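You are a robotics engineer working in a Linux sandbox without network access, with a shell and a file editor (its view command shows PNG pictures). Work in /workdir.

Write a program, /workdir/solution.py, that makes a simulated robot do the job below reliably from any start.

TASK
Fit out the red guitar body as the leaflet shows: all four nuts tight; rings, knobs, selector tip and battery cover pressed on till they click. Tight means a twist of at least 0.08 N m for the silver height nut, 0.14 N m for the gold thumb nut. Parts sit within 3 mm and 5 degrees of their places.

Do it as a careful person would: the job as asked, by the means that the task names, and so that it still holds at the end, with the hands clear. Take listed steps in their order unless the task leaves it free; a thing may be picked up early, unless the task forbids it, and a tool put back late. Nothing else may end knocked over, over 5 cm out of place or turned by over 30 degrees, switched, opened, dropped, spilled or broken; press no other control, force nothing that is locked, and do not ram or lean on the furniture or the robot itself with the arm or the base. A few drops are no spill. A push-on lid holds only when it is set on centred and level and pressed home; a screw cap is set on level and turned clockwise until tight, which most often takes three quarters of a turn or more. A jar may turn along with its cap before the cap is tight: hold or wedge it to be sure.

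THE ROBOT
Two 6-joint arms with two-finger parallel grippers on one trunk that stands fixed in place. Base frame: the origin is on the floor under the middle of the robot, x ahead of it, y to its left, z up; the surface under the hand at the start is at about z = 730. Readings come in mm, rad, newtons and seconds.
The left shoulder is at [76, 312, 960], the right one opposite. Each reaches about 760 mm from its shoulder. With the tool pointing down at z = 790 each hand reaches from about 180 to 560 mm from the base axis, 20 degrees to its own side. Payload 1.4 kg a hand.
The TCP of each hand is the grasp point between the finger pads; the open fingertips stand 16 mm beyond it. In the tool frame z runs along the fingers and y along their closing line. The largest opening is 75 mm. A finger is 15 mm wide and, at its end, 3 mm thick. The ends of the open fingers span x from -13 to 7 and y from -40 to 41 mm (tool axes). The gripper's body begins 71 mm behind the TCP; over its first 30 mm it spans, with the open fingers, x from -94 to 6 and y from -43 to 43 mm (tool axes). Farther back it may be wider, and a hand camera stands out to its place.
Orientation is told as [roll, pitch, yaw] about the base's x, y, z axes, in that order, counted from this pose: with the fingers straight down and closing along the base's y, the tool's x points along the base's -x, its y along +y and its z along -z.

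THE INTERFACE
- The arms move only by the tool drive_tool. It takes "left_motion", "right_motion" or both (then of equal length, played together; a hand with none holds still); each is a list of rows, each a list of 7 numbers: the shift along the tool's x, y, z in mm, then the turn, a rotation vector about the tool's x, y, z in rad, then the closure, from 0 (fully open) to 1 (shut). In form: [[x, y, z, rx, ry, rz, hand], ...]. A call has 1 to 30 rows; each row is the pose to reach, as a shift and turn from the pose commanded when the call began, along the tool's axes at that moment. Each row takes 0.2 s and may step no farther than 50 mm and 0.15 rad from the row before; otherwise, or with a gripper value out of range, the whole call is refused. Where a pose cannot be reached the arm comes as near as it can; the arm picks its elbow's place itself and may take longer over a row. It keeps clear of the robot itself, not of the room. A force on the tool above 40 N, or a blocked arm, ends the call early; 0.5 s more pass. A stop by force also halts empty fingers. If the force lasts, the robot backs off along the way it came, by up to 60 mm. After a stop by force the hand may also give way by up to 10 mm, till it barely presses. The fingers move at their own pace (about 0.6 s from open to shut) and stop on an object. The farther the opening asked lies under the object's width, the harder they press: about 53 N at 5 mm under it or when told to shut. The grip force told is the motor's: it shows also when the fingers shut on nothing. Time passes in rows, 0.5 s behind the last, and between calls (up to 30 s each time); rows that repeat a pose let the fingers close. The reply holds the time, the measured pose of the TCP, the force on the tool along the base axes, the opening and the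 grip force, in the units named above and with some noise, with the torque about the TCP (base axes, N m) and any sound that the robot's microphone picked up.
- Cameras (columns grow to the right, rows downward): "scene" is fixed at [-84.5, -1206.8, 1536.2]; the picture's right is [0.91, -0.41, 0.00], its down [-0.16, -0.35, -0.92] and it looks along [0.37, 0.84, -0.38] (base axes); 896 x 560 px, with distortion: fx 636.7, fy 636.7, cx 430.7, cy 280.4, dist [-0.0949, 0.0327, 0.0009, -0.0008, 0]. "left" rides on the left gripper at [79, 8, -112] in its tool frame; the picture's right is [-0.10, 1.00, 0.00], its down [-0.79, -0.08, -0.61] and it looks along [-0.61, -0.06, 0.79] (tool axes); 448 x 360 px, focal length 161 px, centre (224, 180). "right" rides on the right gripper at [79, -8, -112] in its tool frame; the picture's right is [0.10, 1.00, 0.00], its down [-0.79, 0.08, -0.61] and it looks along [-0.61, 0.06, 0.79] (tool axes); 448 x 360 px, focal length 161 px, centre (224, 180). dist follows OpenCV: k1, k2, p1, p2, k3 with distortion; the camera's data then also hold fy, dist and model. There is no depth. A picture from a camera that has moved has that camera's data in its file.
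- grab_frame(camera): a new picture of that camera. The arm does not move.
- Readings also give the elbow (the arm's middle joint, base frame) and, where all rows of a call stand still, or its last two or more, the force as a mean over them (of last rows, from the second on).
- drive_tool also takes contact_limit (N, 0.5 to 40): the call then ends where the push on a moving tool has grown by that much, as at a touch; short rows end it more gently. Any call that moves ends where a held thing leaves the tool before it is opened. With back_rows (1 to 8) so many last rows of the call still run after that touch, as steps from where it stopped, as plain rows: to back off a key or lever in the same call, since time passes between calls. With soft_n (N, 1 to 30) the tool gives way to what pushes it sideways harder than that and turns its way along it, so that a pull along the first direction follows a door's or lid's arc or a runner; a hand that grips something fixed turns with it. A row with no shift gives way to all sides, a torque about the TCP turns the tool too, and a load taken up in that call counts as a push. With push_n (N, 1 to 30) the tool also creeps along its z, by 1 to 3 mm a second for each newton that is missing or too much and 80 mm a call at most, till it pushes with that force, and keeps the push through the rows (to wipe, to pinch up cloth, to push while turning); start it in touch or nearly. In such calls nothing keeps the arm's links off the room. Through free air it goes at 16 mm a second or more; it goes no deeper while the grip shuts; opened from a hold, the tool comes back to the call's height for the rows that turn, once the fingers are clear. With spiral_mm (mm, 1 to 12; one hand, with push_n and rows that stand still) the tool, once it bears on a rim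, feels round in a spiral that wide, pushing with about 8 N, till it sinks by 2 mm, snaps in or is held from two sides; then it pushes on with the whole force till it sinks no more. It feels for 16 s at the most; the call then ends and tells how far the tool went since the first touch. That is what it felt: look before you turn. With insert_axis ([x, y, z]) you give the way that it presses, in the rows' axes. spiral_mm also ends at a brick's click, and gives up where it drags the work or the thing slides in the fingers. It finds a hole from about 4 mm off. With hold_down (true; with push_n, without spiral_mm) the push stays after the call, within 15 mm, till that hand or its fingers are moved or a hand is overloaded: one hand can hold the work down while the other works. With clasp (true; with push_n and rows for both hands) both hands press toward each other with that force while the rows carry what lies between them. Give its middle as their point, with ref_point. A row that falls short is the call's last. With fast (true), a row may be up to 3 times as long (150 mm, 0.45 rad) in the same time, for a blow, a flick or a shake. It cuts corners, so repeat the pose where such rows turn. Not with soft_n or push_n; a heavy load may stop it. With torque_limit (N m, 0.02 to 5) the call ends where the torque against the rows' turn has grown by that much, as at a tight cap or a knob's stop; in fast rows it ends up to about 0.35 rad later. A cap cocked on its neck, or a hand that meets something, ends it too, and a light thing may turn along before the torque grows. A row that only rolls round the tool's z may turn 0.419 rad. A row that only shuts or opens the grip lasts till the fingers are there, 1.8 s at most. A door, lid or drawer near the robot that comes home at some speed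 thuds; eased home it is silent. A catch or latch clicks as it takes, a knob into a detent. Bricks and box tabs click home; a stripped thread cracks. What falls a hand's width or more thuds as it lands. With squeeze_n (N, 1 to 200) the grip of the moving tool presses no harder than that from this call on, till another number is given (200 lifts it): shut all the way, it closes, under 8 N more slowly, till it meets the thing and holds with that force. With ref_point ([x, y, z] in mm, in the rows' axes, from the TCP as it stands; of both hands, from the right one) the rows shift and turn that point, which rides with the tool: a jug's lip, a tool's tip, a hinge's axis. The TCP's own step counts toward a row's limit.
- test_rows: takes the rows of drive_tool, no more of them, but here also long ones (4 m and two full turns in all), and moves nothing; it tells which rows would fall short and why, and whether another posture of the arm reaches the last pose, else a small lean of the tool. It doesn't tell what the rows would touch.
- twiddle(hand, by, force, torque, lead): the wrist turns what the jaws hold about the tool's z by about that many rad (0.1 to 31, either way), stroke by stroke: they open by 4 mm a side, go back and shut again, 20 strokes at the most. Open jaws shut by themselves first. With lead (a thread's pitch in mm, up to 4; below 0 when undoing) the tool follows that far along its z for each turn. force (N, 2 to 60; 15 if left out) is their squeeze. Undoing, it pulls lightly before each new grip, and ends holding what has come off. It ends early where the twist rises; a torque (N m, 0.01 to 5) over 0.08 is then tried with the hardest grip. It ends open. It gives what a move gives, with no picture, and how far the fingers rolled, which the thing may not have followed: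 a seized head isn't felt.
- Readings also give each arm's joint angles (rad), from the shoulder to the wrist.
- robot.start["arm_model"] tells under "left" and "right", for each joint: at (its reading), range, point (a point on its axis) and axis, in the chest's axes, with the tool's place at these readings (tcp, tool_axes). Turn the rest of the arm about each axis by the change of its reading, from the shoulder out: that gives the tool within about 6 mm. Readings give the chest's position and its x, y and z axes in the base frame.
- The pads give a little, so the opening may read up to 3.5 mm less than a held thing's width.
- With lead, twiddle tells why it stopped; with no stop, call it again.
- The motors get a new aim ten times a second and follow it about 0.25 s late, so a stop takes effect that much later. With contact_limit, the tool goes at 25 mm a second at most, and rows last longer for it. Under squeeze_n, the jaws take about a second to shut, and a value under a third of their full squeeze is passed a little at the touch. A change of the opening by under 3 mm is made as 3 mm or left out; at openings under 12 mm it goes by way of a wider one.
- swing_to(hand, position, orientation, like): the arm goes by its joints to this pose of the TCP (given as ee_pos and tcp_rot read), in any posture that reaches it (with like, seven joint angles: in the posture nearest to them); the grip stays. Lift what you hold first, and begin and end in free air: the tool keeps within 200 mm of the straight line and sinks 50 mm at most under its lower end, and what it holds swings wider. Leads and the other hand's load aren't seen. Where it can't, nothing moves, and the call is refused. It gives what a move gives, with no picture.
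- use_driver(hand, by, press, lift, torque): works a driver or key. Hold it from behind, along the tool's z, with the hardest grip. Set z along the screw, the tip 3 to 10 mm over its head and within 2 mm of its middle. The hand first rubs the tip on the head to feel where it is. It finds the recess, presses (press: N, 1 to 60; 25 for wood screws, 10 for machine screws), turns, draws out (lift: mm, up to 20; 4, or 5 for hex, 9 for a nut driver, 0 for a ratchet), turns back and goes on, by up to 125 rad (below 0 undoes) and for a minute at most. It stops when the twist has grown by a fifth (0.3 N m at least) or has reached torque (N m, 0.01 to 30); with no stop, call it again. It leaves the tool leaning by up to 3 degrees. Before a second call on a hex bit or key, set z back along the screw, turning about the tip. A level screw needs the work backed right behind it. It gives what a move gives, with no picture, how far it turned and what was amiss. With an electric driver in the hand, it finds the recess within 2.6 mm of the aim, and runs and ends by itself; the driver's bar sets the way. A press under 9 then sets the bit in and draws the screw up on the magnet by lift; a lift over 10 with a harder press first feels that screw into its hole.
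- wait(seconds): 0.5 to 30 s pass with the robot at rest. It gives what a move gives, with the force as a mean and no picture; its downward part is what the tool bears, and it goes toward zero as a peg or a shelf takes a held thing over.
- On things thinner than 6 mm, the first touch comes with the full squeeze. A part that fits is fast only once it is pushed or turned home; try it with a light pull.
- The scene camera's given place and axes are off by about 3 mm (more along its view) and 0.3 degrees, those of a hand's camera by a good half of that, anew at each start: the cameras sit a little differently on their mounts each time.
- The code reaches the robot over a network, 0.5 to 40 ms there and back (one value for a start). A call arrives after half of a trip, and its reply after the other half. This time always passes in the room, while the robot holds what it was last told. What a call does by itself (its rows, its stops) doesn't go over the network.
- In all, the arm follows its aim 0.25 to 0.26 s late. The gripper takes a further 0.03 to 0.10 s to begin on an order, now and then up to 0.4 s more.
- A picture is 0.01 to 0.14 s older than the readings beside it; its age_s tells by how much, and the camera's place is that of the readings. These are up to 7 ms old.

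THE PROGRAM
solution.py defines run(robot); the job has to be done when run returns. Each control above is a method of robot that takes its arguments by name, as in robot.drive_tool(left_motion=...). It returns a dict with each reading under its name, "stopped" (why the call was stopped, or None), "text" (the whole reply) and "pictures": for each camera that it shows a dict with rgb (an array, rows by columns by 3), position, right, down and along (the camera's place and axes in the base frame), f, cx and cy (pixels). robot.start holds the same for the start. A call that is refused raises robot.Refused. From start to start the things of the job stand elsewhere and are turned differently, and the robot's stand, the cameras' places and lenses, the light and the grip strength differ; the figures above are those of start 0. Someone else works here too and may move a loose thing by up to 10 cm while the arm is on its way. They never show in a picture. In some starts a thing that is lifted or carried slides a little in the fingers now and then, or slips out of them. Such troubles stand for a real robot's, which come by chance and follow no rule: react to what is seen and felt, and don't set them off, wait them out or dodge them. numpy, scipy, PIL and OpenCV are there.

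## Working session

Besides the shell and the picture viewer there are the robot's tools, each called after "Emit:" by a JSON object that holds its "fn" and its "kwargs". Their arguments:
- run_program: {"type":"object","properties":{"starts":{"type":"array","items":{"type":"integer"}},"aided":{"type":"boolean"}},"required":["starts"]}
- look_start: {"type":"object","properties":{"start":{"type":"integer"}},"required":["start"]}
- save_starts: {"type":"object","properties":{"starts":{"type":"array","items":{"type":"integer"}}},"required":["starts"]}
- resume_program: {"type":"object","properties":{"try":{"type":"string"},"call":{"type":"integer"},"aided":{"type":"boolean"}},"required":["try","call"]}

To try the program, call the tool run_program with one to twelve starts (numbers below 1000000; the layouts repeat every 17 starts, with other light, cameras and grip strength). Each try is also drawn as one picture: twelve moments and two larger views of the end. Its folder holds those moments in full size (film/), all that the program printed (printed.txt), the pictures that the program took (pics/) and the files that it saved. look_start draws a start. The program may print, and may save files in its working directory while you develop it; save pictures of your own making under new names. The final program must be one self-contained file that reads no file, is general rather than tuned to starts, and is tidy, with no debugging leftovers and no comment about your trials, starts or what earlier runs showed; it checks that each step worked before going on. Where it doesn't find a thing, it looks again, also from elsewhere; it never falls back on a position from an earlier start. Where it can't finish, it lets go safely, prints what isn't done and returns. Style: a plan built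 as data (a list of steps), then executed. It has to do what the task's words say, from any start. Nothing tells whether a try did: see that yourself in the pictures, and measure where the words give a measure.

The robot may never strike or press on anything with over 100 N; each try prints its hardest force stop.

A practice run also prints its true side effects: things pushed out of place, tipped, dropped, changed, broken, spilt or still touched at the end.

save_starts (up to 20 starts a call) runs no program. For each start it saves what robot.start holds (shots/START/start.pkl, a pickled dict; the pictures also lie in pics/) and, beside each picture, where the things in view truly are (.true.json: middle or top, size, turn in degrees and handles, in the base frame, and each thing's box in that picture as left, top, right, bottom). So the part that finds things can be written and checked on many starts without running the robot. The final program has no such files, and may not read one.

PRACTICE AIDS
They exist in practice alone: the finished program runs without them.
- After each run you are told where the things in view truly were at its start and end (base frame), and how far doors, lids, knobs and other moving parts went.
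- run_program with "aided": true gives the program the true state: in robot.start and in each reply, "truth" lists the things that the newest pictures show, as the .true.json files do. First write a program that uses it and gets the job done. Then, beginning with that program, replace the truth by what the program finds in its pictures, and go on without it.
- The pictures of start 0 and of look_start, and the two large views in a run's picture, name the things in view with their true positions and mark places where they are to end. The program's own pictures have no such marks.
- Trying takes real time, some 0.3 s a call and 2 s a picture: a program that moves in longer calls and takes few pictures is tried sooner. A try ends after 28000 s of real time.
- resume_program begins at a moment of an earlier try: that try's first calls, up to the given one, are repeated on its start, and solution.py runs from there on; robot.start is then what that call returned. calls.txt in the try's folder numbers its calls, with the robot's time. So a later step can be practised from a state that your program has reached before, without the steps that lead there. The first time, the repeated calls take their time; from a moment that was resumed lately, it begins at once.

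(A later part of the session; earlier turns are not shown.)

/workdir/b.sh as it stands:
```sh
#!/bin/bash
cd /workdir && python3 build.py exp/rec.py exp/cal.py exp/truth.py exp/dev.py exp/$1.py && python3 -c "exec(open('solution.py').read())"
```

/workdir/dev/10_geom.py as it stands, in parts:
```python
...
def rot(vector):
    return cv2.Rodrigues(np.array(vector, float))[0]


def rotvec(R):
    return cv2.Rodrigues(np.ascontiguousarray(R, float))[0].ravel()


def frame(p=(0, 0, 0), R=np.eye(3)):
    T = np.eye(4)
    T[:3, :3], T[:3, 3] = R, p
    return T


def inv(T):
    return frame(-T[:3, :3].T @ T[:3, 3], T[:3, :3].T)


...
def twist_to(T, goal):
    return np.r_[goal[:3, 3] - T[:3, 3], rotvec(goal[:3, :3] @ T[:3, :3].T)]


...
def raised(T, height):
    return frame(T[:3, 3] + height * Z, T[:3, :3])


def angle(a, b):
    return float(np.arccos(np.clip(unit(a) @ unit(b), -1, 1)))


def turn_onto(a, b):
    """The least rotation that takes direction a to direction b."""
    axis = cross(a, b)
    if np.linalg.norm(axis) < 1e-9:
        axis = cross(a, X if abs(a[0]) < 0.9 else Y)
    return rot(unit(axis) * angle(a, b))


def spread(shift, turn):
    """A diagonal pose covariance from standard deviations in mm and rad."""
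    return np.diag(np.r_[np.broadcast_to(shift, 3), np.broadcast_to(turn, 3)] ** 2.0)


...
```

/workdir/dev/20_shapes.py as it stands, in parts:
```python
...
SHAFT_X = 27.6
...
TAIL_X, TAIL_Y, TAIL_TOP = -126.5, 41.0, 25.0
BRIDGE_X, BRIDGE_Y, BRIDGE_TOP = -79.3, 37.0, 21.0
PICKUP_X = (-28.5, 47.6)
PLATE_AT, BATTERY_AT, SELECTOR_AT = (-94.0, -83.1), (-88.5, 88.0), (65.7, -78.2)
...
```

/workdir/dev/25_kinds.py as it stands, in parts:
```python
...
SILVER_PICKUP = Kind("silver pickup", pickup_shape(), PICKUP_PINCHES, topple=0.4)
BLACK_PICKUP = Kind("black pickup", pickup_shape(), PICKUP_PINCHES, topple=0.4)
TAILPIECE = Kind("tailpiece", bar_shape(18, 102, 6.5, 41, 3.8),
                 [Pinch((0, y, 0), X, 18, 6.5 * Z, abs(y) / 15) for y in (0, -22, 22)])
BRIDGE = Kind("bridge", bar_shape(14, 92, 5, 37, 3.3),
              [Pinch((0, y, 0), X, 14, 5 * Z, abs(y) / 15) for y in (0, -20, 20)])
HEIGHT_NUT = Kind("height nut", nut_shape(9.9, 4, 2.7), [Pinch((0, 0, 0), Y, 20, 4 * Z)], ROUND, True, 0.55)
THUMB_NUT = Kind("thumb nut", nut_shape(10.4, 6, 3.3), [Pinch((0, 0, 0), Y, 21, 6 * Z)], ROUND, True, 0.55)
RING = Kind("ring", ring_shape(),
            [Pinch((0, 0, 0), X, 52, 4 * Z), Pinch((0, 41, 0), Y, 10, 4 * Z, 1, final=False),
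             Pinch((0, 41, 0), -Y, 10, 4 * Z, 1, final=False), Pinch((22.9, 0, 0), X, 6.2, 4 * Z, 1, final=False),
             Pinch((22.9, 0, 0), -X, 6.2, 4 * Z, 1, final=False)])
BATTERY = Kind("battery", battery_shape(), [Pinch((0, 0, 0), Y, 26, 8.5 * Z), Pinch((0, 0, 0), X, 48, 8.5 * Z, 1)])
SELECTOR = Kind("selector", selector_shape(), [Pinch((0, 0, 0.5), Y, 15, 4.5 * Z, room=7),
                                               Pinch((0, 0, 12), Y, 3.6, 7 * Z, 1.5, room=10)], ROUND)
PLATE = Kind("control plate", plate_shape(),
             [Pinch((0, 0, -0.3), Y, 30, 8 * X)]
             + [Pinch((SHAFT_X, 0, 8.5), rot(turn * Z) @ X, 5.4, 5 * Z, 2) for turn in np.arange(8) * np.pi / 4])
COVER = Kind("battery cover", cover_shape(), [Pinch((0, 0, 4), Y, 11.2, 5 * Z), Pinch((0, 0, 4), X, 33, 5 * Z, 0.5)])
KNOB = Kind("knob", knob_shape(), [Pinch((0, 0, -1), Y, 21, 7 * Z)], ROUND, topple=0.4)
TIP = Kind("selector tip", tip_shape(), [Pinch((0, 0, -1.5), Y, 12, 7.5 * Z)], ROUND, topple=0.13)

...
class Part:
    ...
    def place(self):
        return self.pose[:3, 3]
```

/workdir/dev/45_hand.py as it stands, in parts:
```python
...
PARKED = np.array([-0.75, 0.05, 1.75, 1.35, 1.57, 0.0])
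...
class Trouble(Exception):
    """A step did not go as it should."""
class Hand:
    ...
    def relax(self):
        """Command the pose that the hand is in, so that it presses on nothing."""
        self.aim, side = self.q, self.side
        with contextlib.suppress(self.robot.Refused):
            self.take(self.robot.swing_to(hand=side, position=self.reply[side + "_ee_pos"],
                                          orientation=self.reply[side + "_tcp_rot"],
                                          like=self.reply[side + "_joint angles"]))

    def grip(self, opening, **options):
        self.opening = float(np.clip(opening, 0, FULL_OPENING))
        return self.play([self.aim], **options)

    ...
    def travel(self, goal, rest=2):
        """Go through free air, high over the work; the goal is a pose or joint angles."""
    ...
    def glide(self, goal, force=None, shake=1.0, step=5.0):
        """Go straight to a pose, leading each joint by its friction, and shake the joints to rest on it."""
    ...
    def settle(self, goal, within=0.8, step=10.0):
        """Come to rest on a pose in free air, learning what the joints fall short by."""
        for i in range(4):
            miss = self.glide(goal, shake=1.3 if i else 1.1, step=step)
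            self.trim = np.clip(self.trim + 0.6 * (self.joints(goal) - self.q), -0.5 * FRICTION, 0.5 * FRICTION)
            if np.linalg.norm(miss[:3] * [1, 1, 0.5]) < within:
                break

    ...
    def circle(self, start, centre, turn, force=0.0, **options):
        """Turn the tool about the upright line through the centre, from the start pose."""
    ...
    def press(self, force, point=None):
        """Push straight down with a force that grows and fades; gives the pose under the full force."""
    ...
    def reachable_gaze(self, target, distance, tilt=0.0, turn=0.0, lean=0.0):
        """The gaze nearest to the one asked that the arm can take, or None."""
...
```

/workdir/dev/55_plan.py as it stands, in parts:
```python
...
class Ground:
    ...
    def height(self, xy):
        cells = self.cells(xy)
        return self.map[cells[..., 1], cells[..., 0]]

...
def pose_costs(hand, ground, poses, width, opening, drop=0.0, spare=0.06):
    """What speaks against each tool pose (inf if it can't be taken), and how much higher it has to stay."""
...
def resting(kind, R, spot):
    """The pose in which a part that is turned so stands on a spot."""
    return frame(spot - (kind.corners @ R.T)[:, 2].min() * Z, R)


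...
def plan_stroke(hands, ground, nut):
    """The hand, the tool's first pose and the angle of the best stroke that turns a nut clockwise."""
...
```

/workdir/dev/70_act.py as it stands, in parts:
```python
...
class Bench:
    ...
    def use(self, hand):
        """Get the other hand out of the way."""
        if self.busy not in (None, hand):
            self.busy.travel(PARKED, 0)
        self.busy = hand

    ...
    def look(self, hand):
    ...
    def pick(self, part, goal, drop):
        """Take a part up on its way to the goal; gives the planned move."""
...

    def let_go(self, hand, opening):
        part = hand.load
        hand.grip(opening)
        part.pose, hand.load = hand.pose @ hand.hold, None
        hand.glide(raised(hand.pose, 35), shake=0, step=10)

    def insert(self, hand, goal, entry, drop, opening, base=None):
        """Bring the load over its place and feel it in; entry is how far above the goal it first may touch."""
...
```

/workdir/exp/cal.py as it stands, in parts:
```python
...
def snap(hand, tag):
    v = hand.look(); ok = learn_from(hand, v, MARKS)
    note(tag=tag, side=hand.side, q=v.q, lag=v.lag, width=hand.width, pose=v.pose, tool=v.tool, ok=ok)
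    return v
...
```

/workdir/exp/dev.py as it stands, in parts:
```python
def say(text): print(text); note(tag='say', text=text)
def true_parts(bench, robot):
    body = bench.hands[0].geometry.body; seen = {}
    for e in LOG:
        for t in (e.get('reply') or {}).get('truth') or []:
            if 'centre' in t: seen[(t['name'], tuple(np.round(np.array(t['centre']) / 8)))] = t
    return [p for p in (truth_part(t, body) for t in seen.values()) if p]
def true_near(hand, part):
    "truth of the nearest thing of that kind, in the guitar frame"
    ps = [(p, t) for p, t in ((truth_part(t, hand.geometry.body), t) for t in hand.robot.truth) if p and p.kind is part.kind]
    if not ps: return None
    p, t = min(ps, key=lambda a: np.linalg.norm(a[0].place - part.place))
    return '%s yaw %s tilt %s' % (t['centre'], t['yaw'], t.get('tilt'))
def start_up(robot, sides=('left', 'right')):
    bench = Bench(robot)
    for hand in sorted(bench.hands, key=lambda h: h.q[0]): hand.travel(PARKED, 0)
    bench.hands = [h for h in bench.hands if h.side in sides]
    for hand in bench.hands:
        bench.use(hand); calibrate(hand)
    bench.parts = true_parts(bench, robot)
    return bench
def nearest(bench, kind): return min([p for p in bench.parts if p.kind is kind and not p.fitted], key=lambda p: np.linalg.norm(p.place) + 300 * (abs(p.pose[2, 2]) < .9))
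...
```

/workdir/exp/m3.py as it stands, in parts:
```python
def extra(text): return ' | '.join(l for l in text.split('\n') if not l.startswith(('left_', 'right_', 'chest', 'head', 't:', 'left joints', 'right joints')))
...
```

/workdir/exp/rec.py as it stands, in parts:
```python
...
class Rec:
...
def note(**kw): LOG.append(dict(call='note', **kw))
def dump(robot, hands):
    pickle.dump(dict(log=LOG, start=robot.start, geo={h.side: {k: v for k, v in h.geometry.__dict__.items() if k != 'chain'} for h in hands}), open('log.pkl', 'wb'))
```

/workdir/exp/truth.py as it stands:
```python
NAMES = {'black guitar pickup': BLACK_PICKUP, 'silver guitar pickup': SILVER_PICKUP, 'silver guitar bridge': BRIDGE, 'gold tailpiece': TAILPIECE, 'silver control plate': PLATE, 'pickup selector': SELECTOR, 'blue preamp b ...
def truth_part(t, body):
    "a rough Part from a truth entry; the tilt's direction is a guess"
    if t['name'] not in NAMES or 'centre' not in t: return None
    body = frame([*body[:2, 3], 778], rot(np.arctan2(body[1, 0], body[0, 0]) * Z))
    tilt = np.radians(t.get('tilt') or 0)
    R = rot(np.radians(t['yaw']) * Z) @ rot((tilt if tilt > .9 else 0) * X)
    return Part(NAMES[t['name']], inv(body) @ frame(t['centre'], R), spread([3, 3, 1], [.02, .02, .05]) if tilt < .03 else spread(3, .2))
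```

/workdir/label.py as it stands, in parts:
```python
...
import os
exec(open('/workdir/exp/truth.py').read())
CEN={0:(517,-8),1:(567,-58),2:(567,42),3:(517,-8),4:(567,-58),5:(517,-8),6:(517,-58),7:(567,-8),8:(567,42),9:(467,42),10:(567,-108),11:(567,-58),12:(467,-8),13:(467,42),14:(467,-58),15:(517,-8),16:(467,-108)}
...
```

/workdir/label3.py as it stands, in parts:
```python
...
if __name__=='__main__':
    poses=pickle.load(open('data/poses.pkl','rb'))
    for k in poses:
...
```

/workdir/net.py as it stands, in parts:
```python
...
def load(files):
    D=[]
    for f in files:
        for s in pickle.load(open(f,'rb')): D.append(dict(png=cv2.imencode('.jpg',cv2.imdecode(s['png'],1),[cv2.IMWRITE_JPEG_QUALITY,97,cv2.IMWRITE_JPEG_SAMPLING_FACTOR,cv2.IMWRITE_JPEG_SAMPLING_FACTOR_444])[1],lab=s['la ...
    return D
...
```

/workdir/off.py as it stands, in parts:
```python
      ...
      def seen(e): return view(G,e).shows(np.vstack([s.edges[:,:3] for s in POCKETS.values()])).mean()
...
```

```bash
cd /workdir
python3 - <<'E'
s=open('dev/70_act.py').read()
s=s.replace('''    def let_go(self, hand, opening):''','''    def put(self, move):
        """Set the load down on the bench, aslant if it has to be and will fall upright."""
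        hand, part = move.hand, move.hand.load
        kind, ground = part.kind, self.ground(part)
        spot = np.r_[move.target[:2, 3], ground.height(move.target[:2, 3])]
        slants = np.linspace(-1, 1, 9) * kind.topple * (move.target[2, 2] > 0.9)
        tools = np.array([resting(kind, (move.target @ alike @ inv(hand.hold) @ frame(R=rot(s * Y)) @ hand.hold)[:3, :3], spot)
                          for s in slants for alike in kind.alike]) @ inv(hand.hold)
        cost, lift = pose_costs(hand, ground, tools, hand.width, move.pinch.opening, 3, 0.02)
        cost += 3 * np.abs(slants).repeat(len(kind.alike))
        if not np.isfinite(cost.min()):
            raise Trouble(f"the {kind.name} can't be set down in this hold")
        tool = raised(tools[cost.argmin()], lift[cost.argmin()])
        hand.travel(raised(tool, 30), 1)
        hand.glide(raised(tool, 0.5))
        self.let_go(hand, move.pinch.opening)
        part.pose = resting(kind, turn_onto(part.pose[:3, :3] @ move.target[2, :3], Z) @ part.pose[:3, :3], spot)
        part.cov = spread([4, 4, 1], [0.02, 0.02, 0.1])

    def fetch(self, part, goal, drop):
        for _ in range(5):
            move = self.pick(part, goal, drop)
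            if move.final:
                return move
            self.put(move)
        raise Trouble(f"no good hold of the {part.kind.name} was found")

    def let_go(self, hand, opening):''')
open('dev/70_act.py','w').write(s)
s=open('dev/25_kinds.py').read()
s=s.replace("ROUND, topple=0.13)","ROUND, rests=(X,))")
open('dev/25_kinds.py','w').write(s)
import pickle,numpy as np
P=pickle.load(open('data/poses.pkl','rb'))
tl={k[:5]:np.round(v[:3],3).ravel().tolist() for k,v in P.items() if 3<=k[6]<178}
t=open('exp/truth.py').read().split('def truth_part')[0]
t+='TILTED = %r\n'%tl+'''def true_body(body): return frame([467 + 50 * round((body[0, 3] - 467) / 50), 42 + 50 * round((body[1, 3] - 42) / 50), 778], rot(-np.pi / 2 * Z))
def truth_part(t, body):
    "a Part from a truth entry"
    if t['name'] not in NAMES or 'centre' not in t: return None
    tilt = np.radians(t.get('tilt') or 0)
    T = inv(true_body(body)) @ frame(t['centre'], rot(np.radians(t['yaw']) * Z) @ rot((tilt if tilt > .9 else 0) * X))
    for k, v in TILTED.items():
        if k[1] == t['name'] and tilt > .04 and np.abs(np.subtract(k[2:], t['centre'])).max() < 3: T[:3] = np.reshape(v, (3, 4)); T[:3, :3] = rot(rotvec(T[:3, :3]))
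    return Part(NAMES[t['name']], T, spread([2, 2, 1], [.02, .02, .03]))
'''
open('exp/truth.py','w').write(t)
d=open('exp/dev.py').read()
d=d.replace("def say(text): print(text); note(tag='say', text=text)","def say(text): open('say.txt', 'a').write(text + '\\n'); note(tag='say', text=text)\ndef extra(text): return ' | '.join(l for l in text.split('\\n') if not l.startswith(('left_', 'right_', 'chest', 'head', 't:', 'left joints', 'right joints')))")
d=d.replace("return '%s yaw %s tilt %s' % (t['centre'], t['yaw'], t.get('tilt'))","return '%s yaw %s tilt %s' % (p.place, t['yaw'], t.get('tilt'))")
d=d.replace("""    bench.parts = true_parts(bench, robot)
""","""        for x, y in ((240, -100), (400, -100), (300, 90)):
            T = hand.reachable_gaze(np.array([-hand.chain.mirror * x, y, -36.]), 250, .1)
            if T is not None: hand.travel(T, 4); snap(hand, 'survey')
    bench.parts = true_parts(bench, robot)
""")
d=d.replace("""            if 'centre' in t: seen[(t['name'], tuple(np.round(np.array(t['centre']) / 8)))] = t
    return [p for p in (truth_part(t, body) for t in seen.values()) if p]""","""            if t['name'] in NAMES: seen = {k: v for k, v in seen.items() if k[0] != t['name'] or np.linalg.norm(np.subtract(k[1], t['centre'])) > 8}; seen[(t['name'], tuple(t['centre']))] = t
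    ps = [truth_part(t, body) for t in seen.values()][::-1]
    return [p for i, p in enumerate(ps) if sum(q.kind is p.kind for q in ps[:i]) < (2 if p.kind in (RING, KNOB, HEIGHT_NUT, THUMB_NUT) else 1)]""")
open('exp/dev.py','w').write(d)
E
cat > exp/m4.py <<'E'
def truth_of(h, part):
    h.look(); ps = [(truth_part(t, h.geometry.body), t) for t in h.robot.truth if NAMES.get(t['name']) is part.kind]
    return min(ps, key=lambda a: np.linalg.norm(a[0].place - part.place)) if ps else (part, dict(yaw=0, centre=[0, 0, 0]))
def strokes(bench, part, squeezes):
    T0 = None; h0 = None; stuck = 0; at = part.place.copy()
    for stroke in range(30):
        if stuck >= len(squeezes): break
        h, T, turn = plan_stroke(bench.hands, bench.ground(part), part); bench.use(h); h.opening = 33.
        if T0 is None or h is not h0 or np.linalg.norm(twist_to(T, T0)[3:]) > .01: h.glide(raised(h.pose, 25), shake=0, step=10); h.travel(raised(T, 25), 0)
        else: h.circle(raised(frame(part.place, rot(-turn * Z)) @ frame(-part.place) @ T, 2), part.place, turn)
        T0, h0 = T, h; h.settle(T, 1.2); h.grip(0, squeeze_n=squeezes[stuck]); out = []; y0 = truth_of(h, part)[1]['yaw']; total = 0
        for k in range(3):
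            S = frame(part.place, rot(-turn * k / 3 * Z)) @ frame(-part.place) @ T
            ok = h.circle(S, part.place, -turn / 3, 2.); r = h.reply; p, tr = truth_of(h, part); d = (y0 - tr['yaw'] + 180) % 360 - 180; y0 = tr['yaw']; total += d
            out.append('e6 %.0f Tz %.2f d%d z%.0f%s' % ((h.aim - h.q)[5] * 1e3, r[h.side + '_wrist_torque'][2], d, p.place[2], extra(r['text'])))
        say('  s%d sq %d tilt %.2f turn %d: ' % (stroke, squeezes[stuck], angle(T[:3, 2], -Z), np.degrees(turn)) + '; '.join(out))
        stuck += total < .8 * np.degrees(turn)
        part.pose = frame([*at[:2], p.place[2] - .5]); h.grip(33, squeeze_n=200)
    h.glide(raised(h.pose, 30), shake=0, step=10)
def run(robot):
    robot = Rec(robot); bench = None
    try:
        bench = start_up(robot); b = true_body(bench.hands[0].geometry.body); nuts = b[1, 3] > -20 and b[0, 3] < 500; say(str(b[:2, 3]))
        A = [(TAILPIECE, (TAIL_X, 0, 8), 23.5, 6, 0), (HEIGHT_NUT, (BRIDGE_X, -BRIDGE_Y, 10), 15, 2, (5, 10, 15)), (HEIGHT_NUT, (BRIDGE_X, BRIDGE_Y, 10), 15, 2, (10, 20, 30, 40, 60, 60)),
             (BRIDGE, (BRIDGE_X, 0, 15), 11, 6, 0), (THUMB_NUT, (TAIL_X, -TAIL_Y, 24), 7, 2, (5, 10, 15)), (THUMB_NUT, (TAIL_X, TAIL_Y, 24), 7, 2, (10, 20, 30, 40, 60, 60))]
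        B = [(SILVER_PICKUP, (PICKUP_X[0], 0, -2), 15, 8, 0), (BLACK_PICKUP, (PICKUP_X[1], 0, -2), 15, 8, 0), (RING, (PICKUP_X[0], 0, 4), 11, 2, 'press'), (RING, (PICKUP_X[1], 0, 4), 11, 2, 'press'),
             (BATTERY, (*BATTERY_AT, -9), 17.5, 12, 0), (SELECTOR, (*SELECTOR_AT, 6), 15, 5, 0), (PLATE, (*PLATE_AT, 2), 14.5, 5, 0), (COVER, (*BATTERY_AT, 4), 5, 2, 'press'),
             (TIP, (*SELECTOR_AT, 24), 12, 1, 'press'), (KNOB, (PLATE_AT[0] - SHAFT_X, PLATE_AT[1], 14.5), 12, 1, 'press'), (KNOB, (PLATE_AT[0] + SHAFT_X, PLATE_AT[1], 14.5), 12, 1, 'press')]
        for kind, at, entry, drop, then in (A if nuts else B):
            say('%s t %d call %d' % (kind.name, robot.t, robot.n)); goal = frame(at)
            try:
                bench.parts = [p for p in bench.parts if p.fitted] + [p for p in true_parts(bench, robot) if not (abs(p.place[0]) < 150 and abs(p.place[1]) < 110)]
                part = nearest(bench, kind); move = bench.fetch(part, goal, drop); h = move.hand
                tool = bench.insert(h, goal, entry, drop, move.pinch.opening)
                if then == 'press':
                    say('  before: %s' % truth_of(h, part)[0].place)
                    for force in (6, 12, 18, 25, 32):
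                        pose, heard = h.press(force)
                        say('  press %d: z %.1f true %s %s' % (force, (pose @ h.hold)[2, 3], truth_of(h, part)[0].place, extra(heard)))
                        if 'click' in heard: break
                z = (h.pose @ h.hold)[2, 3]
                bench.let_go(h, move.pinch.opening); part.fitted = True; p, t = truth_of(h, part); part.pose = frame([*at[:2], p.place[2] - .5])
                say('  let go at %.1f, true %s yaw %s tilt %s' % (z, p.place, t['yaw'], t.get('tilt'))); bench.pockets.pop(kind.name.replace('control ', ''), None)
                if isinstance(then, tuple): strokes(bench, part, then)
            except Exception as e:
                say(traceback.format_exc()[-300:] if not isinstance(e, Trouble) else '  TROUBLE %s' % e)
                h = bench.busy; h.relax(); h.glide(raised(h.pose, 25), shake=0)
                if h.load is not None:
                    h.travel(PARKED); h.grip(75); h.load.fitted = True; h.load.pose = frame([600, 0, 0]); h.load = None
    except Exception:
        say(traceback.format_exc())
    dump(robot, bench.hands)
E
./b.sh m4; cat tmp/net1.log
```

```text
100 8s loss 0.3664 up 0.335 [0.97 0.22 0.   0.   0.   0.   0.   0.   0.   0.   0.   0.   0.   0.  ]
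1000 71s loss 0.5462 up 0.247 [0.97 0.6  0.06 0.03 0.36 0.25 0.03 0.29 0.19 0.07 0.05 0.02 0.18 0.18]
```

Emit:
{"fn": "run_program", "kwargs": {"starts": [43,46,50,48,49], "aided": true}}

```text
start 43: the program ran to its end; ended at 1183 s after 632 calls; force stops 0; side effects: none; picture: runs/018_start43/film.png
truly, at the start (base frame, mm): black guitar pickup middle [436.0, 425.0, 755.0], turned -90.0 degrees; silver guitar pickup middle [439.0, 356.0, 755.0], turned -123.0 degrees; silver guitar bridge middle [505.0, 451.0, 747.0], turned -16.0 degrees; gold tailpiece middle [295.0, 455.0, 748.0], turned 21.0 degrees; silver control plate middle [615.0, -261.0, 754.0], turned 120.0 degrees; pickup selector middle [579.0, -341.0, 763.0], turned 171.0 degrees; blue preamp battery middle [455.0, -304.0, 750.0], turned 83.0 degrees; cream pickup ring middle [629.0, 475.0, 742.0], turned -103.0 degrees; cream pickup ring middle [604.0, 371.0, 747.0], turned -128.0 degrees; silver height nut middle [282.0, 169.0, 746.0], turned -36.0 degrees; gold thumb nut middle [263.0, 77.0, 740.0], turned -82.0 degrees; silver height nut middle [435.0, 273.0, 746.0], turned -15.0 degrees; black control knob middle [337.0, -161.0, 750.0], turned 9.0 degrees; black control knob middle [492.0, -206.0, 750.0], turned 88.0 degrees; orange selector tip middle [455.0, -225.0, 748.0], turned 124.0 degrees; black battery cover middle [405.0, -381.0, 748.0], turned 8.0 degrees
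truly, at the end (base frame, mm): black guitar pickup middle [436.0, 425.0, 755.0], turned -90.0 degrees; silver guitar pickup middle [439.0, 356.0, 755.0], turned -123.0 degrees; silver guitar bridge middle [465.0, 124.0, 793.0], turned -90.0 degrees; gold tailpiece middle [465.0, 171.0, 787.0], turned 90.0 degrees; silver control plate middle [615.0, -261.0, 754.0], turned 120.0 degrees; pickup selector middle [579.0, -341.0, 763.0], turned 171.0 degrees; blue preamp battery middle [455.0, -304.0, 750.0], turned 83.0 degrees; cream pickup ring middle [629.0, 475.0, 742.0], turned -103.0 degrees; cream pickup ring middle [604.0, 371.0, 747.0], turned -128.0 degrees; silver height nut middle [429.0, 123.0, 784.0], turned -98.0 degrees; gold thumb nut middle [263.0, 77.0, 740.0], turned -82.0 degrees; silver height nut middle [503.0, 123.0, 784.0], turned -51.0 degrees; gold thumb nut middle [623.0, 240.0, 736.0], turned 94.0 degrees; black control knob middle [337.0, -161.0, 750.0], turned 9.0 degrees; black control knob middle [492.0, -206.0, 750.0], turned 88.0 degrees; orange selector tip middle [455.0, -225.0, 748.0], turned 124.0 degrees

start 46: the program ran to its end; ended at 1984 s after 1098 calls; force stops 0; side effects: none; picture: runs/018_start46/film.png
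truly, at the start (base frame, mm): black guitar pickup middle [288.0, 274.0, 755.0], turned -114.0 degrees; silver guitar pickup middle [455.0, 396.0, 755.0], turned -5.0 degrees; silver guitar bridge middle [565.0, 223.0, 747.0], turned -102.0 degrees; gold tailpiece middle [436.0, 222.0, 748.0], turned -90.0 degrees; silver control plate middle [437.0, -341.0, 758.0], turned 99.0 degrees; pickup selector middle [263.0, 16.0, 751.0], turned -22.0 degrees; blue preamp battery middle [288.0, -114.0, 750.0], turned 21.0 degrees; cream pickup ring middle [592.0, 433.0, 741.0], turned 89.0 degrees; cream pickup ring middle [573.0, 286.0, 746.0], turned 93.0 degrees; silver height nut middle [401.0, 388.0, 746.0], turned -109.0 degrees; gold thumb nut middle [330.0, 367.0, 748.0], turned -114.0 degrees; silver height nut middle [296.0, 433.0, 734.0], turned -65.0 degrees; gold thumb nut middle [475.0, 316.0, 748.0], turned -63.0 degrees; black control knob middle [297.0, -396.0, 750.0], turned -10.0 degrees; black control knob middle [576.0, -395.0, 750.0], turned 77.0 degrees; orange selector tip middle [382.0, -231.0, 748.0], turned -114.0 degrees
truly, at the end (base frame, mm): black guitar pickup middle [288.0, 274.0, 755.0], turned -114.0 degrees; silver guitar bridge middle [464.0, 74.0, 793.0], turned -89.0 degrees; gold tailpiece middle [463.0, 120.0, 787.0], turned -88.0 degrees; silver control plate middle [437.0, -341.0, 758.0], turned 99.0 degrees; pickup selector middle [263.0, 16.0, 751.0], turned -22.0 degrees; blue preamp battery middle [288.0, -114.0, 750.0], turned 21.0 degrees; cream pickup ring middle [592.0, 433.0, 741.0], turned 89.0 degrees; cream pickup ring middle [573.0, 286.0, 746.0], turned 93.0 degrees; silver height nut middle [427.0, 73.0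, 784.0], turned -89.0 degrees; gold thumb nut middle [505.0, 121.0, 800.0], turned 29.0 degrees; silver height nut middle [501.0, 73.0, 784.0], turned -74.0 degrees; gold thumb nut middle [423.0, 120.0, 800.0], turned -110.0 degrees; black control knob middle [297.0, -396.0, 750.0], turned -10.0 degrees; black control knob middle [576.0, -395.0, 750.0], turned 77.0 degrees; orange selector tip middle [385.0, -231.0, 748.0], turned -12.0 degrees; black battery cover middle [318.0, -253.0, 751.0], turned -77.0 degrees

start 50: the program ran to its end; ended at 1136 s after 568 calls; force stops 0; side effects: guitar pickup black on the floor; guitar battery on the floor; picture: runs/018_start50/film.png
truly, at the start (base frame, mm): black guitar pickup middle [414.0, 262.0, 755.0], turned -58.0 degrees; silver guitar pickup middle [436.0, 195.0, 755.0], turned -90.0 degrees; silver guitar bridge middle [549.0, 120.0, 747.0], turned -90.0 degrees; gold tailpiece middle [436.0, 122.0, 748.0], turned -90.0 degrees; silver control plate middle [506.0, -478.0, 758.0], turned -61.0 degrees; pickup selector middle [411.0, -570.0, 746.0], turned -59.0 degrees; blue preamp battery middle [525.0, -355.0, 750.0], turned 22.0 degrees; cream pickup ring middle [605.0, 330.0, 742.0], turned 78.0 degrees; cream pickup ring middle [598.0, 200.0, 746.0], turned -24.0 degrees; silver height nut middle [280.0, 334.0, 734.0], turned 75.0 degrees; gold thumb nut middle [346.0, 218.0, 748.0], turned -21.0 degrees; silver height nut middle [286.0, 115.0, 746.0], turned -169.0 degrees; gold thumb nut middle [284.0, -79.0, 748.0], turned 118.0 degrees; black control knob middle [425.0, -315.0, 750.0], turned -141.0 degrees; black control knob middle [269.0, -418.0, 738.0], turned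 18.0 degrees; orange selector tip middle [469.0, -547.0, 736.0], turned -68.0 degrees
truly, at the end (base frame, mm): black guitar pickup middle [-562.0, 1044.0, 13.0], turned -50.0 degrees; silver guitar pickup middle [465.0, -78.0, 777.0], turned -90.0 degrees; silver guitar bridge middle [549.0, 120.0, 747.0], turned -90.0 degrees; gold tailpiece middle [436.0, 122.0, 748.0], turned -90.0 degrees; silver control plate middle [383.0, -11.0, 780.0], turned 90.0 degrees; pickup selector middle [388.0, -171.0, 783.0], turned 3.0 degrees; blue preamp battery middle [-207.0, -1047.0, 13.0], turned 71.0 degrees; cream pickup ring middle [605.0, 330.0, 742.0], turned 78.0 degrees; cream pickup ring middle [466.0, -78.0, 783.0], turned -90.0 degrees; silver height nut middle [280.0, 334.0, 734.0], turned 75.0 degrees; gold thumb nut middle [346.0, 218.0, 748.0], turned -21.0 degrees; silver height nut middle [286.0, 115.0, 746.0], turned -169.0 degrees; gold thumb nut middle [284.0, -79.0, 748.0], turned 118.0 degrees; black control knob middle [383.0, 17.0, 793.0], turned -91.0 degrees; black control knob middle [383.0, -39.0, 793.0], turned 92.0 degrees; orange selector tip middle [469.0, -547.0, 736.0], turned -68.0 degrees

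start 48: the program ran to its end; ended at 1683 s after 815 calls; force stops 0; side effects: guitar pickup black on the floor; guitar knob0 on the floor; guitar switch on the floor; guitar cover on the floor; picture: runs/018_start48/film.png
truly, at the start (base frame, mm): black guitar pickup middle [396.0, 324.0, 755.0], turned 105.0 degrees; silver guitar pickup middle [490.0, 232.0, 755.0], turned -47.0 degrees; silver guitar bridge middle [287.0, 203.0, 747.0], turned -173.0 degrees; gold tailpiece middle [445.0, 148.0, 748.0], turned 85.0 degrees; silver control plate middle [374.0, -318.0, 758.0], turned -28.0 degrees; pickup selector middle [285.0, -347.0, 763.0], turned 62.0 degrees; blue preamp battery middle [620.0, -443.0, 744.0], turned -89.0 degrees; cream pickup ring middle [496.0, 319.0, 746.0], turned 89.0 degrees; cream pickup ring middle [608.0, 315.0, 746.0], turned 127.0 degrees; silver height nut middle [290.0, 331.0, 746.0], turned 71.0 degrees; gold thumb nut middle [573.0, 161.0, 748.0], turned 176.0 degrees; silver height nut middle [629.0, 208.0, 738.0], turned 29.0 degrees; gold thumb nut middle [270.0, 290.0, 740.0], turned -93.0 degrees; black control knob middle [606.0, -327.0, 750.0], turned 9.0 degrees; black control knob middle [476.0, -273.0, 750.0], turned -167.0 degrees; orange selector tip middle [425.0, -444.0, 748.0], turned -117.0 degrees
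truly, at the end (base frame, mm): silver guitar pickup middle [465.0, -31.0, 777.0], turned -90.0 degrees; silver guitar bridge middle [287.0, 203.0, 747.0], turned -173.0 degrees; gold tailpiece middle [445.0, 148.0, 748.0], turned 85.0 degrees; silver control plate middle [381.0, 32.0, 780.0], turned 90.0 degrees; blue preamp battery middle [620.0, -443.0, 744.0], turned -89.0 degrees; cream pickup ring middle [465.0, -31.0, 782.0], turned 90.0 degrees; cream pickup ring middle [608.0, 315.0, 746.0], turned 126.0 degrees; silver height nut middle [290.0, 331.0, 746.0], turned 71.0 degrees; gold thumb nut middle [573.0, 161.0, 748.0], turned 176.0 degrees; silver height nut middle [629.0, 208.0, 738.0], turned 29.0 degrees; black control knob middle [-275.0, -732.0, 33.0], turned -29.0 degrees; black control knob middle [381.0, 60.0, 793.0], turned -165.0 degrees; black battery cover middle [-16.0, -275.0, 9.0], turned 27.0 degrees

start 49: the program ran to its end; ended at 1443 s after 725 calls; force stops 0; side effects: none; picture: runs/018_start49/film.png
truly, at the start (base frame, mm): black guitar pickup middle [413.0, 433.0, 749.0], turned 88.0 degrees; silver guitar pickup middle [511.0, 363.0, 755.0], turned -161.0 degrees; silver guitar bridge middle [559.0, 268.0, 747.0], turned -109.0 degrees; gold tailpiece middle [486.0, 222.0, 748.0], turned -90.0 degrees; silver control plate middle [593.0, -334.0, 758.0], turned 159.0 degrees; pickup selector middle [382.0, -360.0, 763.0], turned 2.0 degrees; blue preamp battery middle [398.0, -233.0, 750.0], turned -2.0 degrees; cream pickup ring middle [656.0, 381.0, 744.0], turned -179.0 degrees; cream pickup ring middle [422.0, 336.0, 746.0], turned 6.0 degrees; silver height nut middle [354.0, 248.0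, 746.0], turned 131.0 degrees; gold thumb nut middle [353.0, 330.0, 748.0], turned 56.0 degrees; silver height nut middle [394.0, 254.0, 746.0], turned 175.0 degrees; gold thumb nut middle [352.0, 401.0, 748.0], turned 110.0 degrees; black control knob middle [340.0, -97.0, 750.0], turned -42.0 degrees; black control knob middle [467.0, -299.0, 750.0], turned 119.0 degrees; orange selector tip middle [432.0, -339.0, 748.0], turned 100.0 degrees
truly, at the end (base frame, mm): black guitar pickup middle [516.0, -54.0, 777.0], turned 89.0 degrees; silver guitar pickup middle [515.0, 22.0, 777.0], turned -90.0 degrees; silver guitar bridge middle [559.0, 268.0, 747.0], turned -109.0 degrees; gold tailpiece middle [486.0, 222.0, 748.0], turned -90.0 degrees; silver control plate middle [432.0, 89.0, 780.0], turned -90.0 degrees; pickup selector middle [438.0, -73.0, 783.0], turned -13.0 degrees; cream pickup ring middle [656.0, 381.0, 744.0], turned -179.0 degrees; cream pickup ring middle [516.0, -54.0, 782.0], turned -90.0 degrees; silver height nut middle [354.0, 248.0, 746.0], turned 131.0 degrees; gold thumb nut middle [353.0, 330.0, 748.0], turned 56.0 degrees; silver height nut middle [394.0, 254.0, 746.0], turned 175.0 degrees; gold thumb nut middle [352.0, 401.0, 748.0], turned 110.0 degrees; black control knob middle [432.0, 117.0, 793.0], turned -15.0 degrees; black control knob middle [432.0, 61.0, 793.0], turned -3.0 degrees; orange selector tip middle [420.0, -58.0, 787.0], turned 149.0 degrees; black battery cover middle [604.0, 82.0, 783.0], turned 91.0 degrees
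```

```bash
cd /workdir; cat tmp/net1.log; for s in 43; do echo "=== $s"; cat runs/018_start$s/say.txt | grep -v 'hover score' | cut -c1-190; done
```

```text
100 8s loss 0.3664 up 0.335 [0.97 0.22 0.   0.   0.   0.   0.   0.   0.   0.   0.   0.   0.   0.  ]
1000 71s loss 0.5462 up 0.247 [0.97 0.6  0.06 0.03 0.36 0.25 0.03 0.29 0.19 0.07 0.05 0.02 0.18 0.18]
5000 407s loss 0.3017 up 0.208 [0.93 0.63 0.16 0.4  0.36 0.59 0.52 0.43 0.3  0.27 0.42 0.02 0.37 0.5 ]
10000 776s loss 0.2632 up 0.230 [0.98 0.6  0.31 0.35 0.44 0.68 0.72 0.58 0.41 0.26 0.42 0.11 0.37 0.52]
15000 1153s loss 0.2413 up 0.188 [0.98 0.72 0.34 0.44 0.61 0.63 0.75 0.65 0.77 0.4  0.3  0.21 0.43 0.6 ]
20000 1541s loss 0.2258 up 0.185 [0.99 0.71 0.34 0.56 0.55 0.69 0.79 0.65 0.61 0.33 0.5  0.24 0.48 0.57]
=== 43
[467.  42.]
tailpiece t 82 call 49
  left cost 1.5 tilt 0.00 final True miss [ 0.3 -1.  -0.8] width 17.2 of 18
  peck 0 aim [0. 0.] landed [-0.7  0.  21.4] now [-1.4 -0.4 13.2]
  down: miss [-0.4  0.5  1.8] [ 0.1 -0.   0.3] F [1.6, 0.4, -0.1] lift 0.0
  let go at 8.7, true [-128.   -2.    9.] yaw 90.0 tilt 0
height nut t 140 call 76
  left cost 2.1 tilt 0.01 final True miss [ 0.3 -0.2 -1. ] width 18.2 of 20
  peck 0 aim [0. 0.] landed [ 0.4  0.1 15.5] now [ 0.4 -0.2 15.4]
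  peck 1 aim [-0.8 -0.2] landed [-1.  -1.1 14.8] now [-0.  -2.6  7.5]
  down: miss [1.2 0.1 1.5] [ 0.1 -0.1 -0.2] F [1.0, -0.2, -0.4] lift 0.0
  let go at 10.1, true [-81. -38.  11.] yaw -97.0 tilt 0
  s0 sq 5 tilt 0.00 turn 180: e6 -22 Tz 0.05 d44 z11; e6 -26 Tz 0.07 d59 z11; e6 -27 Tz 0.06 d60 z11
  s1 sq 5 tilt 0.00 turn 180: e6 -30 Tz 0.05 d58 z10; e6 -31 Tz 0.04 d60 z10; e6 -32 Tz 0.06 d59 z10
  s2 sq 5 tilt 0.00 turn 180: e6 -27 Tz 0.06 d59 z10; e6 -29 Tz 0.06 d60 z10; e6 -31 Tz 0.04 d59 z10
  s3 sq 5 tilt 0.00 turn 180: e6 -26 Tz 0.06 d59 z10; e6 -25 Tz 0.03 d60 z9; e6 -29 Tz 0.04 d59 z9
  s4 sq 5 tilt 0.00 turn 180: e6 -30 Tz 0.05 d58 z9; e6 -18 Tz 0.06 d60 z9; e6 -25 Tz 0.03 d60 z9
  s5 sq 5 tilt 0.00 turn 180: e6 -29 Tz 0.03 d59 z9; e6 -26 Tz 0.07 d60 z9; e6 -33 Tz 0.05 d59 z9
  s6 sq 5 tilt 0.00 turn 180: e6 -29 Tz 0.08 d59 z8; e6 -29 Tz 0.05 d60 z8; e6 -27 Tz 0.05 d60 z8
  s7 sq 5 tilt 0.00 turn 180: e6 -21 Tz 0.04 d59 z8; e6 -28 Tz 0.09 d60 z8; e6 -27 Tz 0.07 d60 z8
  s8 sq 5 tilt 0.00 turn 180: e6 -29 Tz 0.07 d59 z8; e6 -26 Tz 0.07 d60 z7; e6 -28 Tz 0.05 d59 z7
  s9 sq 5 tilt 0.00 turn 180: e6 -26 Tz 0.03 d59 z7; e6 -26 Tz 0.01 d60 z7; e6 -26 Tz 0.03 d61 z7
  s10 sq 5 tilt 0.00 turn 180: e6 -26 Tz 0.05 d58 z7; e6 -24 Tz 0.04 d60 z7; e6 -26 Tz 0.04 d59 z7
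  s11 sq 5 tilt 0.00 turn 180: e6 -17 Tz 0.07 d61 z6; e6 -26 Tz 0.05 d59 z6; e6 -28 Tz 0.12 d59 z6
  s12 sq 5 tilt 0.00 turn 180: e6 -19 Tz 0.14 d9 z6; e6 -32 Tz 0.13 d6 z6; e6 -8 Tz 0.03 d0 z6
  s13 sq 10 tilt 0.00 turn 180: e6 -25 Tz 0.04 d3 z6; e6 -35 Tz 0.16 d0 z6; e6 -29 Tz 0.06 d0 z6
  s14 sq 15 tilt 0.00 turn 180: e6 -26 Tz 0.11 d0 z6; e6 -39 Tz 0.17 d0 z6; e6 -33 Tz 0.11 d0 z6
height nut t 584 call 316
  left cost 2.7 tilt 0.01 final True miss [-0.7  0.4  0.5] width 17.5 of 20
  peck 0 aim [0. 0.] landed [ 0.9 -0.2 16.7] now [ 0.4 -2.8  8.1]
  down: miss [0.6 0.1 0.1] [-0.1  0.   0.1] F [0.6, -0.2, -0.9] lift 0.0
  let go at 8.9, true [-81.  36.  11.] yaw -52.0 tilt 0
  s0 sq 10 tilt 0.13 turn 180: e6 -13 Tz 0.05 d51 z11; e6 -28 Tz 0.04 d53 z11; e6 -28 Tz 0.07 d60 z11
  s1 sq 10 tilt 0.13 turn 180: e6 -22 Tz 0.07 d59 z10; e6 -29 Tz 0.06 d60 z10; e6 -30 Tz 0.06 d60 z10
  s2 sq 10 tilt 0.13 turn 180: e6 -24 Tz 0.06 d59 z10; e6 -30 Tz 0.04 d59 z10; e6 -27 Tz 0.09 d60 z10
  s3 sq 10 tilt 0.13 turn 180: e6 -29 Tz 0.09 d58 z10; e6 -27 Tz 0.07 d60 z9; e6 -27 Tz 0.09 d60 z9
  s4 sq 10 tilt 0.13 turn 180: e6 -17 Tz 0.08 d59 z9; e6 -29 Tz 0.06 d60 z9; e6 -28 Tz 0.02 d60 z9
  s5 sq 10 tilt 0.13 turn 180: e6 -29 Tz 0.07 d59 z9; e6 -27 Tz 0.06 d60 z9; e6 -25 Tz 0.11 d60 z9
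  s6 sq 10 tilt 0.13 turn 180: e6 -29 Tz 0.08 d58 z8; e6 -25 Tz 0.06 d60 z8; e6 -23 Tz 0.09 d60 z8
  s7 sq 10 tilt 0.13 turn 180: e6 -32 Tz 0.05 d59 z8; e6 -27 Tz 0.05 d60 z8; e6 -26 Tz 0.05 d60 z8
  s8 sq 10 tilt 0.13 turn 180: e6 -29 Tz 0.03 d59 z8; e6 -26 Tz 0.05 d60 z7; e6 -12 Tz 0.07 d60 z7
  s9 sq 10 tilt 0.13 turn 180: e6 -27 Tz 0.07 d59 z7; e6 -24 Tz 0.06 d60 z7; e6 -26 Tz 0.03 d60 z7
  s10 sq 10 tilt 0.13 turn 180: e6 -17 Tz 0.03 d59 z7; e6 -26 Tz 0.03 d59 z7; e6 -25 Tz 0.01 d60 z7
  s11 sq 10 tilt 0.13 turn 180: e6 -24 Tz 0.06 d58 z6; e6 -26 Tz 0.08 d60 z6; e6 -34 Tz 0.14 d59 z6
  s12 sq 10 tilt 0.13 turn 180: e6 -38 Tz 0.15 d5 z6; e6 -33 Tz 0.09 d0 z6; e6 -25 Tz 0.06 d1 z6
  s13 sq 20 tilt 0.13 turn 180: e6 -15 Tz 0.22 d10 z6; e6 -46 Tz 0.21 d0 z6; e6 -33 Tz 0.13 d0 z6
  s14 sq 30 tilt 0.13 turn 180: e6 -32 Tz 0.24 d0 z6; e6 -55 Tz 0.31 d0 z6; e6 -34 Tz 0.15 d0 z6
  s15 sq 40 tilt 0.13 turn 180: e6 -41 Tz 0.22 d0 z6; e6 -58 Tz 0.30 d0 z6; e6 -23 Tz 0.15 d0 z6
  s16 sq 60 tilt 0.13 turn 180: e6 -38 Tz 0.22 d0 z6; e6 -81 Tz 0.56 d0 z6; e6 -46 Tz 0.23 d0 z6
  s17 sq 60 tilt 0.13 turn 180: e6 -44 Tz 0.26 d0 z6; e6 -79 Tz 0.52 d0 z6; e6 -48 Tz 0.23 d0 z6
bridge t 1124 call 603
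  left cost 1.8 tilt 0.01 final True miss [-0.1  0.4  0.1] width 13.2 of 14
  peck 0 aim [0. 0.] landed [-0.7 -0.1 11.3] now [-0.2 -1.2  2.7]
  down: miss [-2.1  0.6  0.4] [0.1 0.1 0.2] F [-1.2, -0.1, -0.5] lift 0.0
  let go at 14.1, true [-82.  -2.  15.] yaw -90.0 tilt 0
thumb nut t 1175 call 628
  TROUBLE no way was found to take the thumb nut
thumb nut t 1179 call 630
  TROUBLE no way was found to take the thumb nut
```

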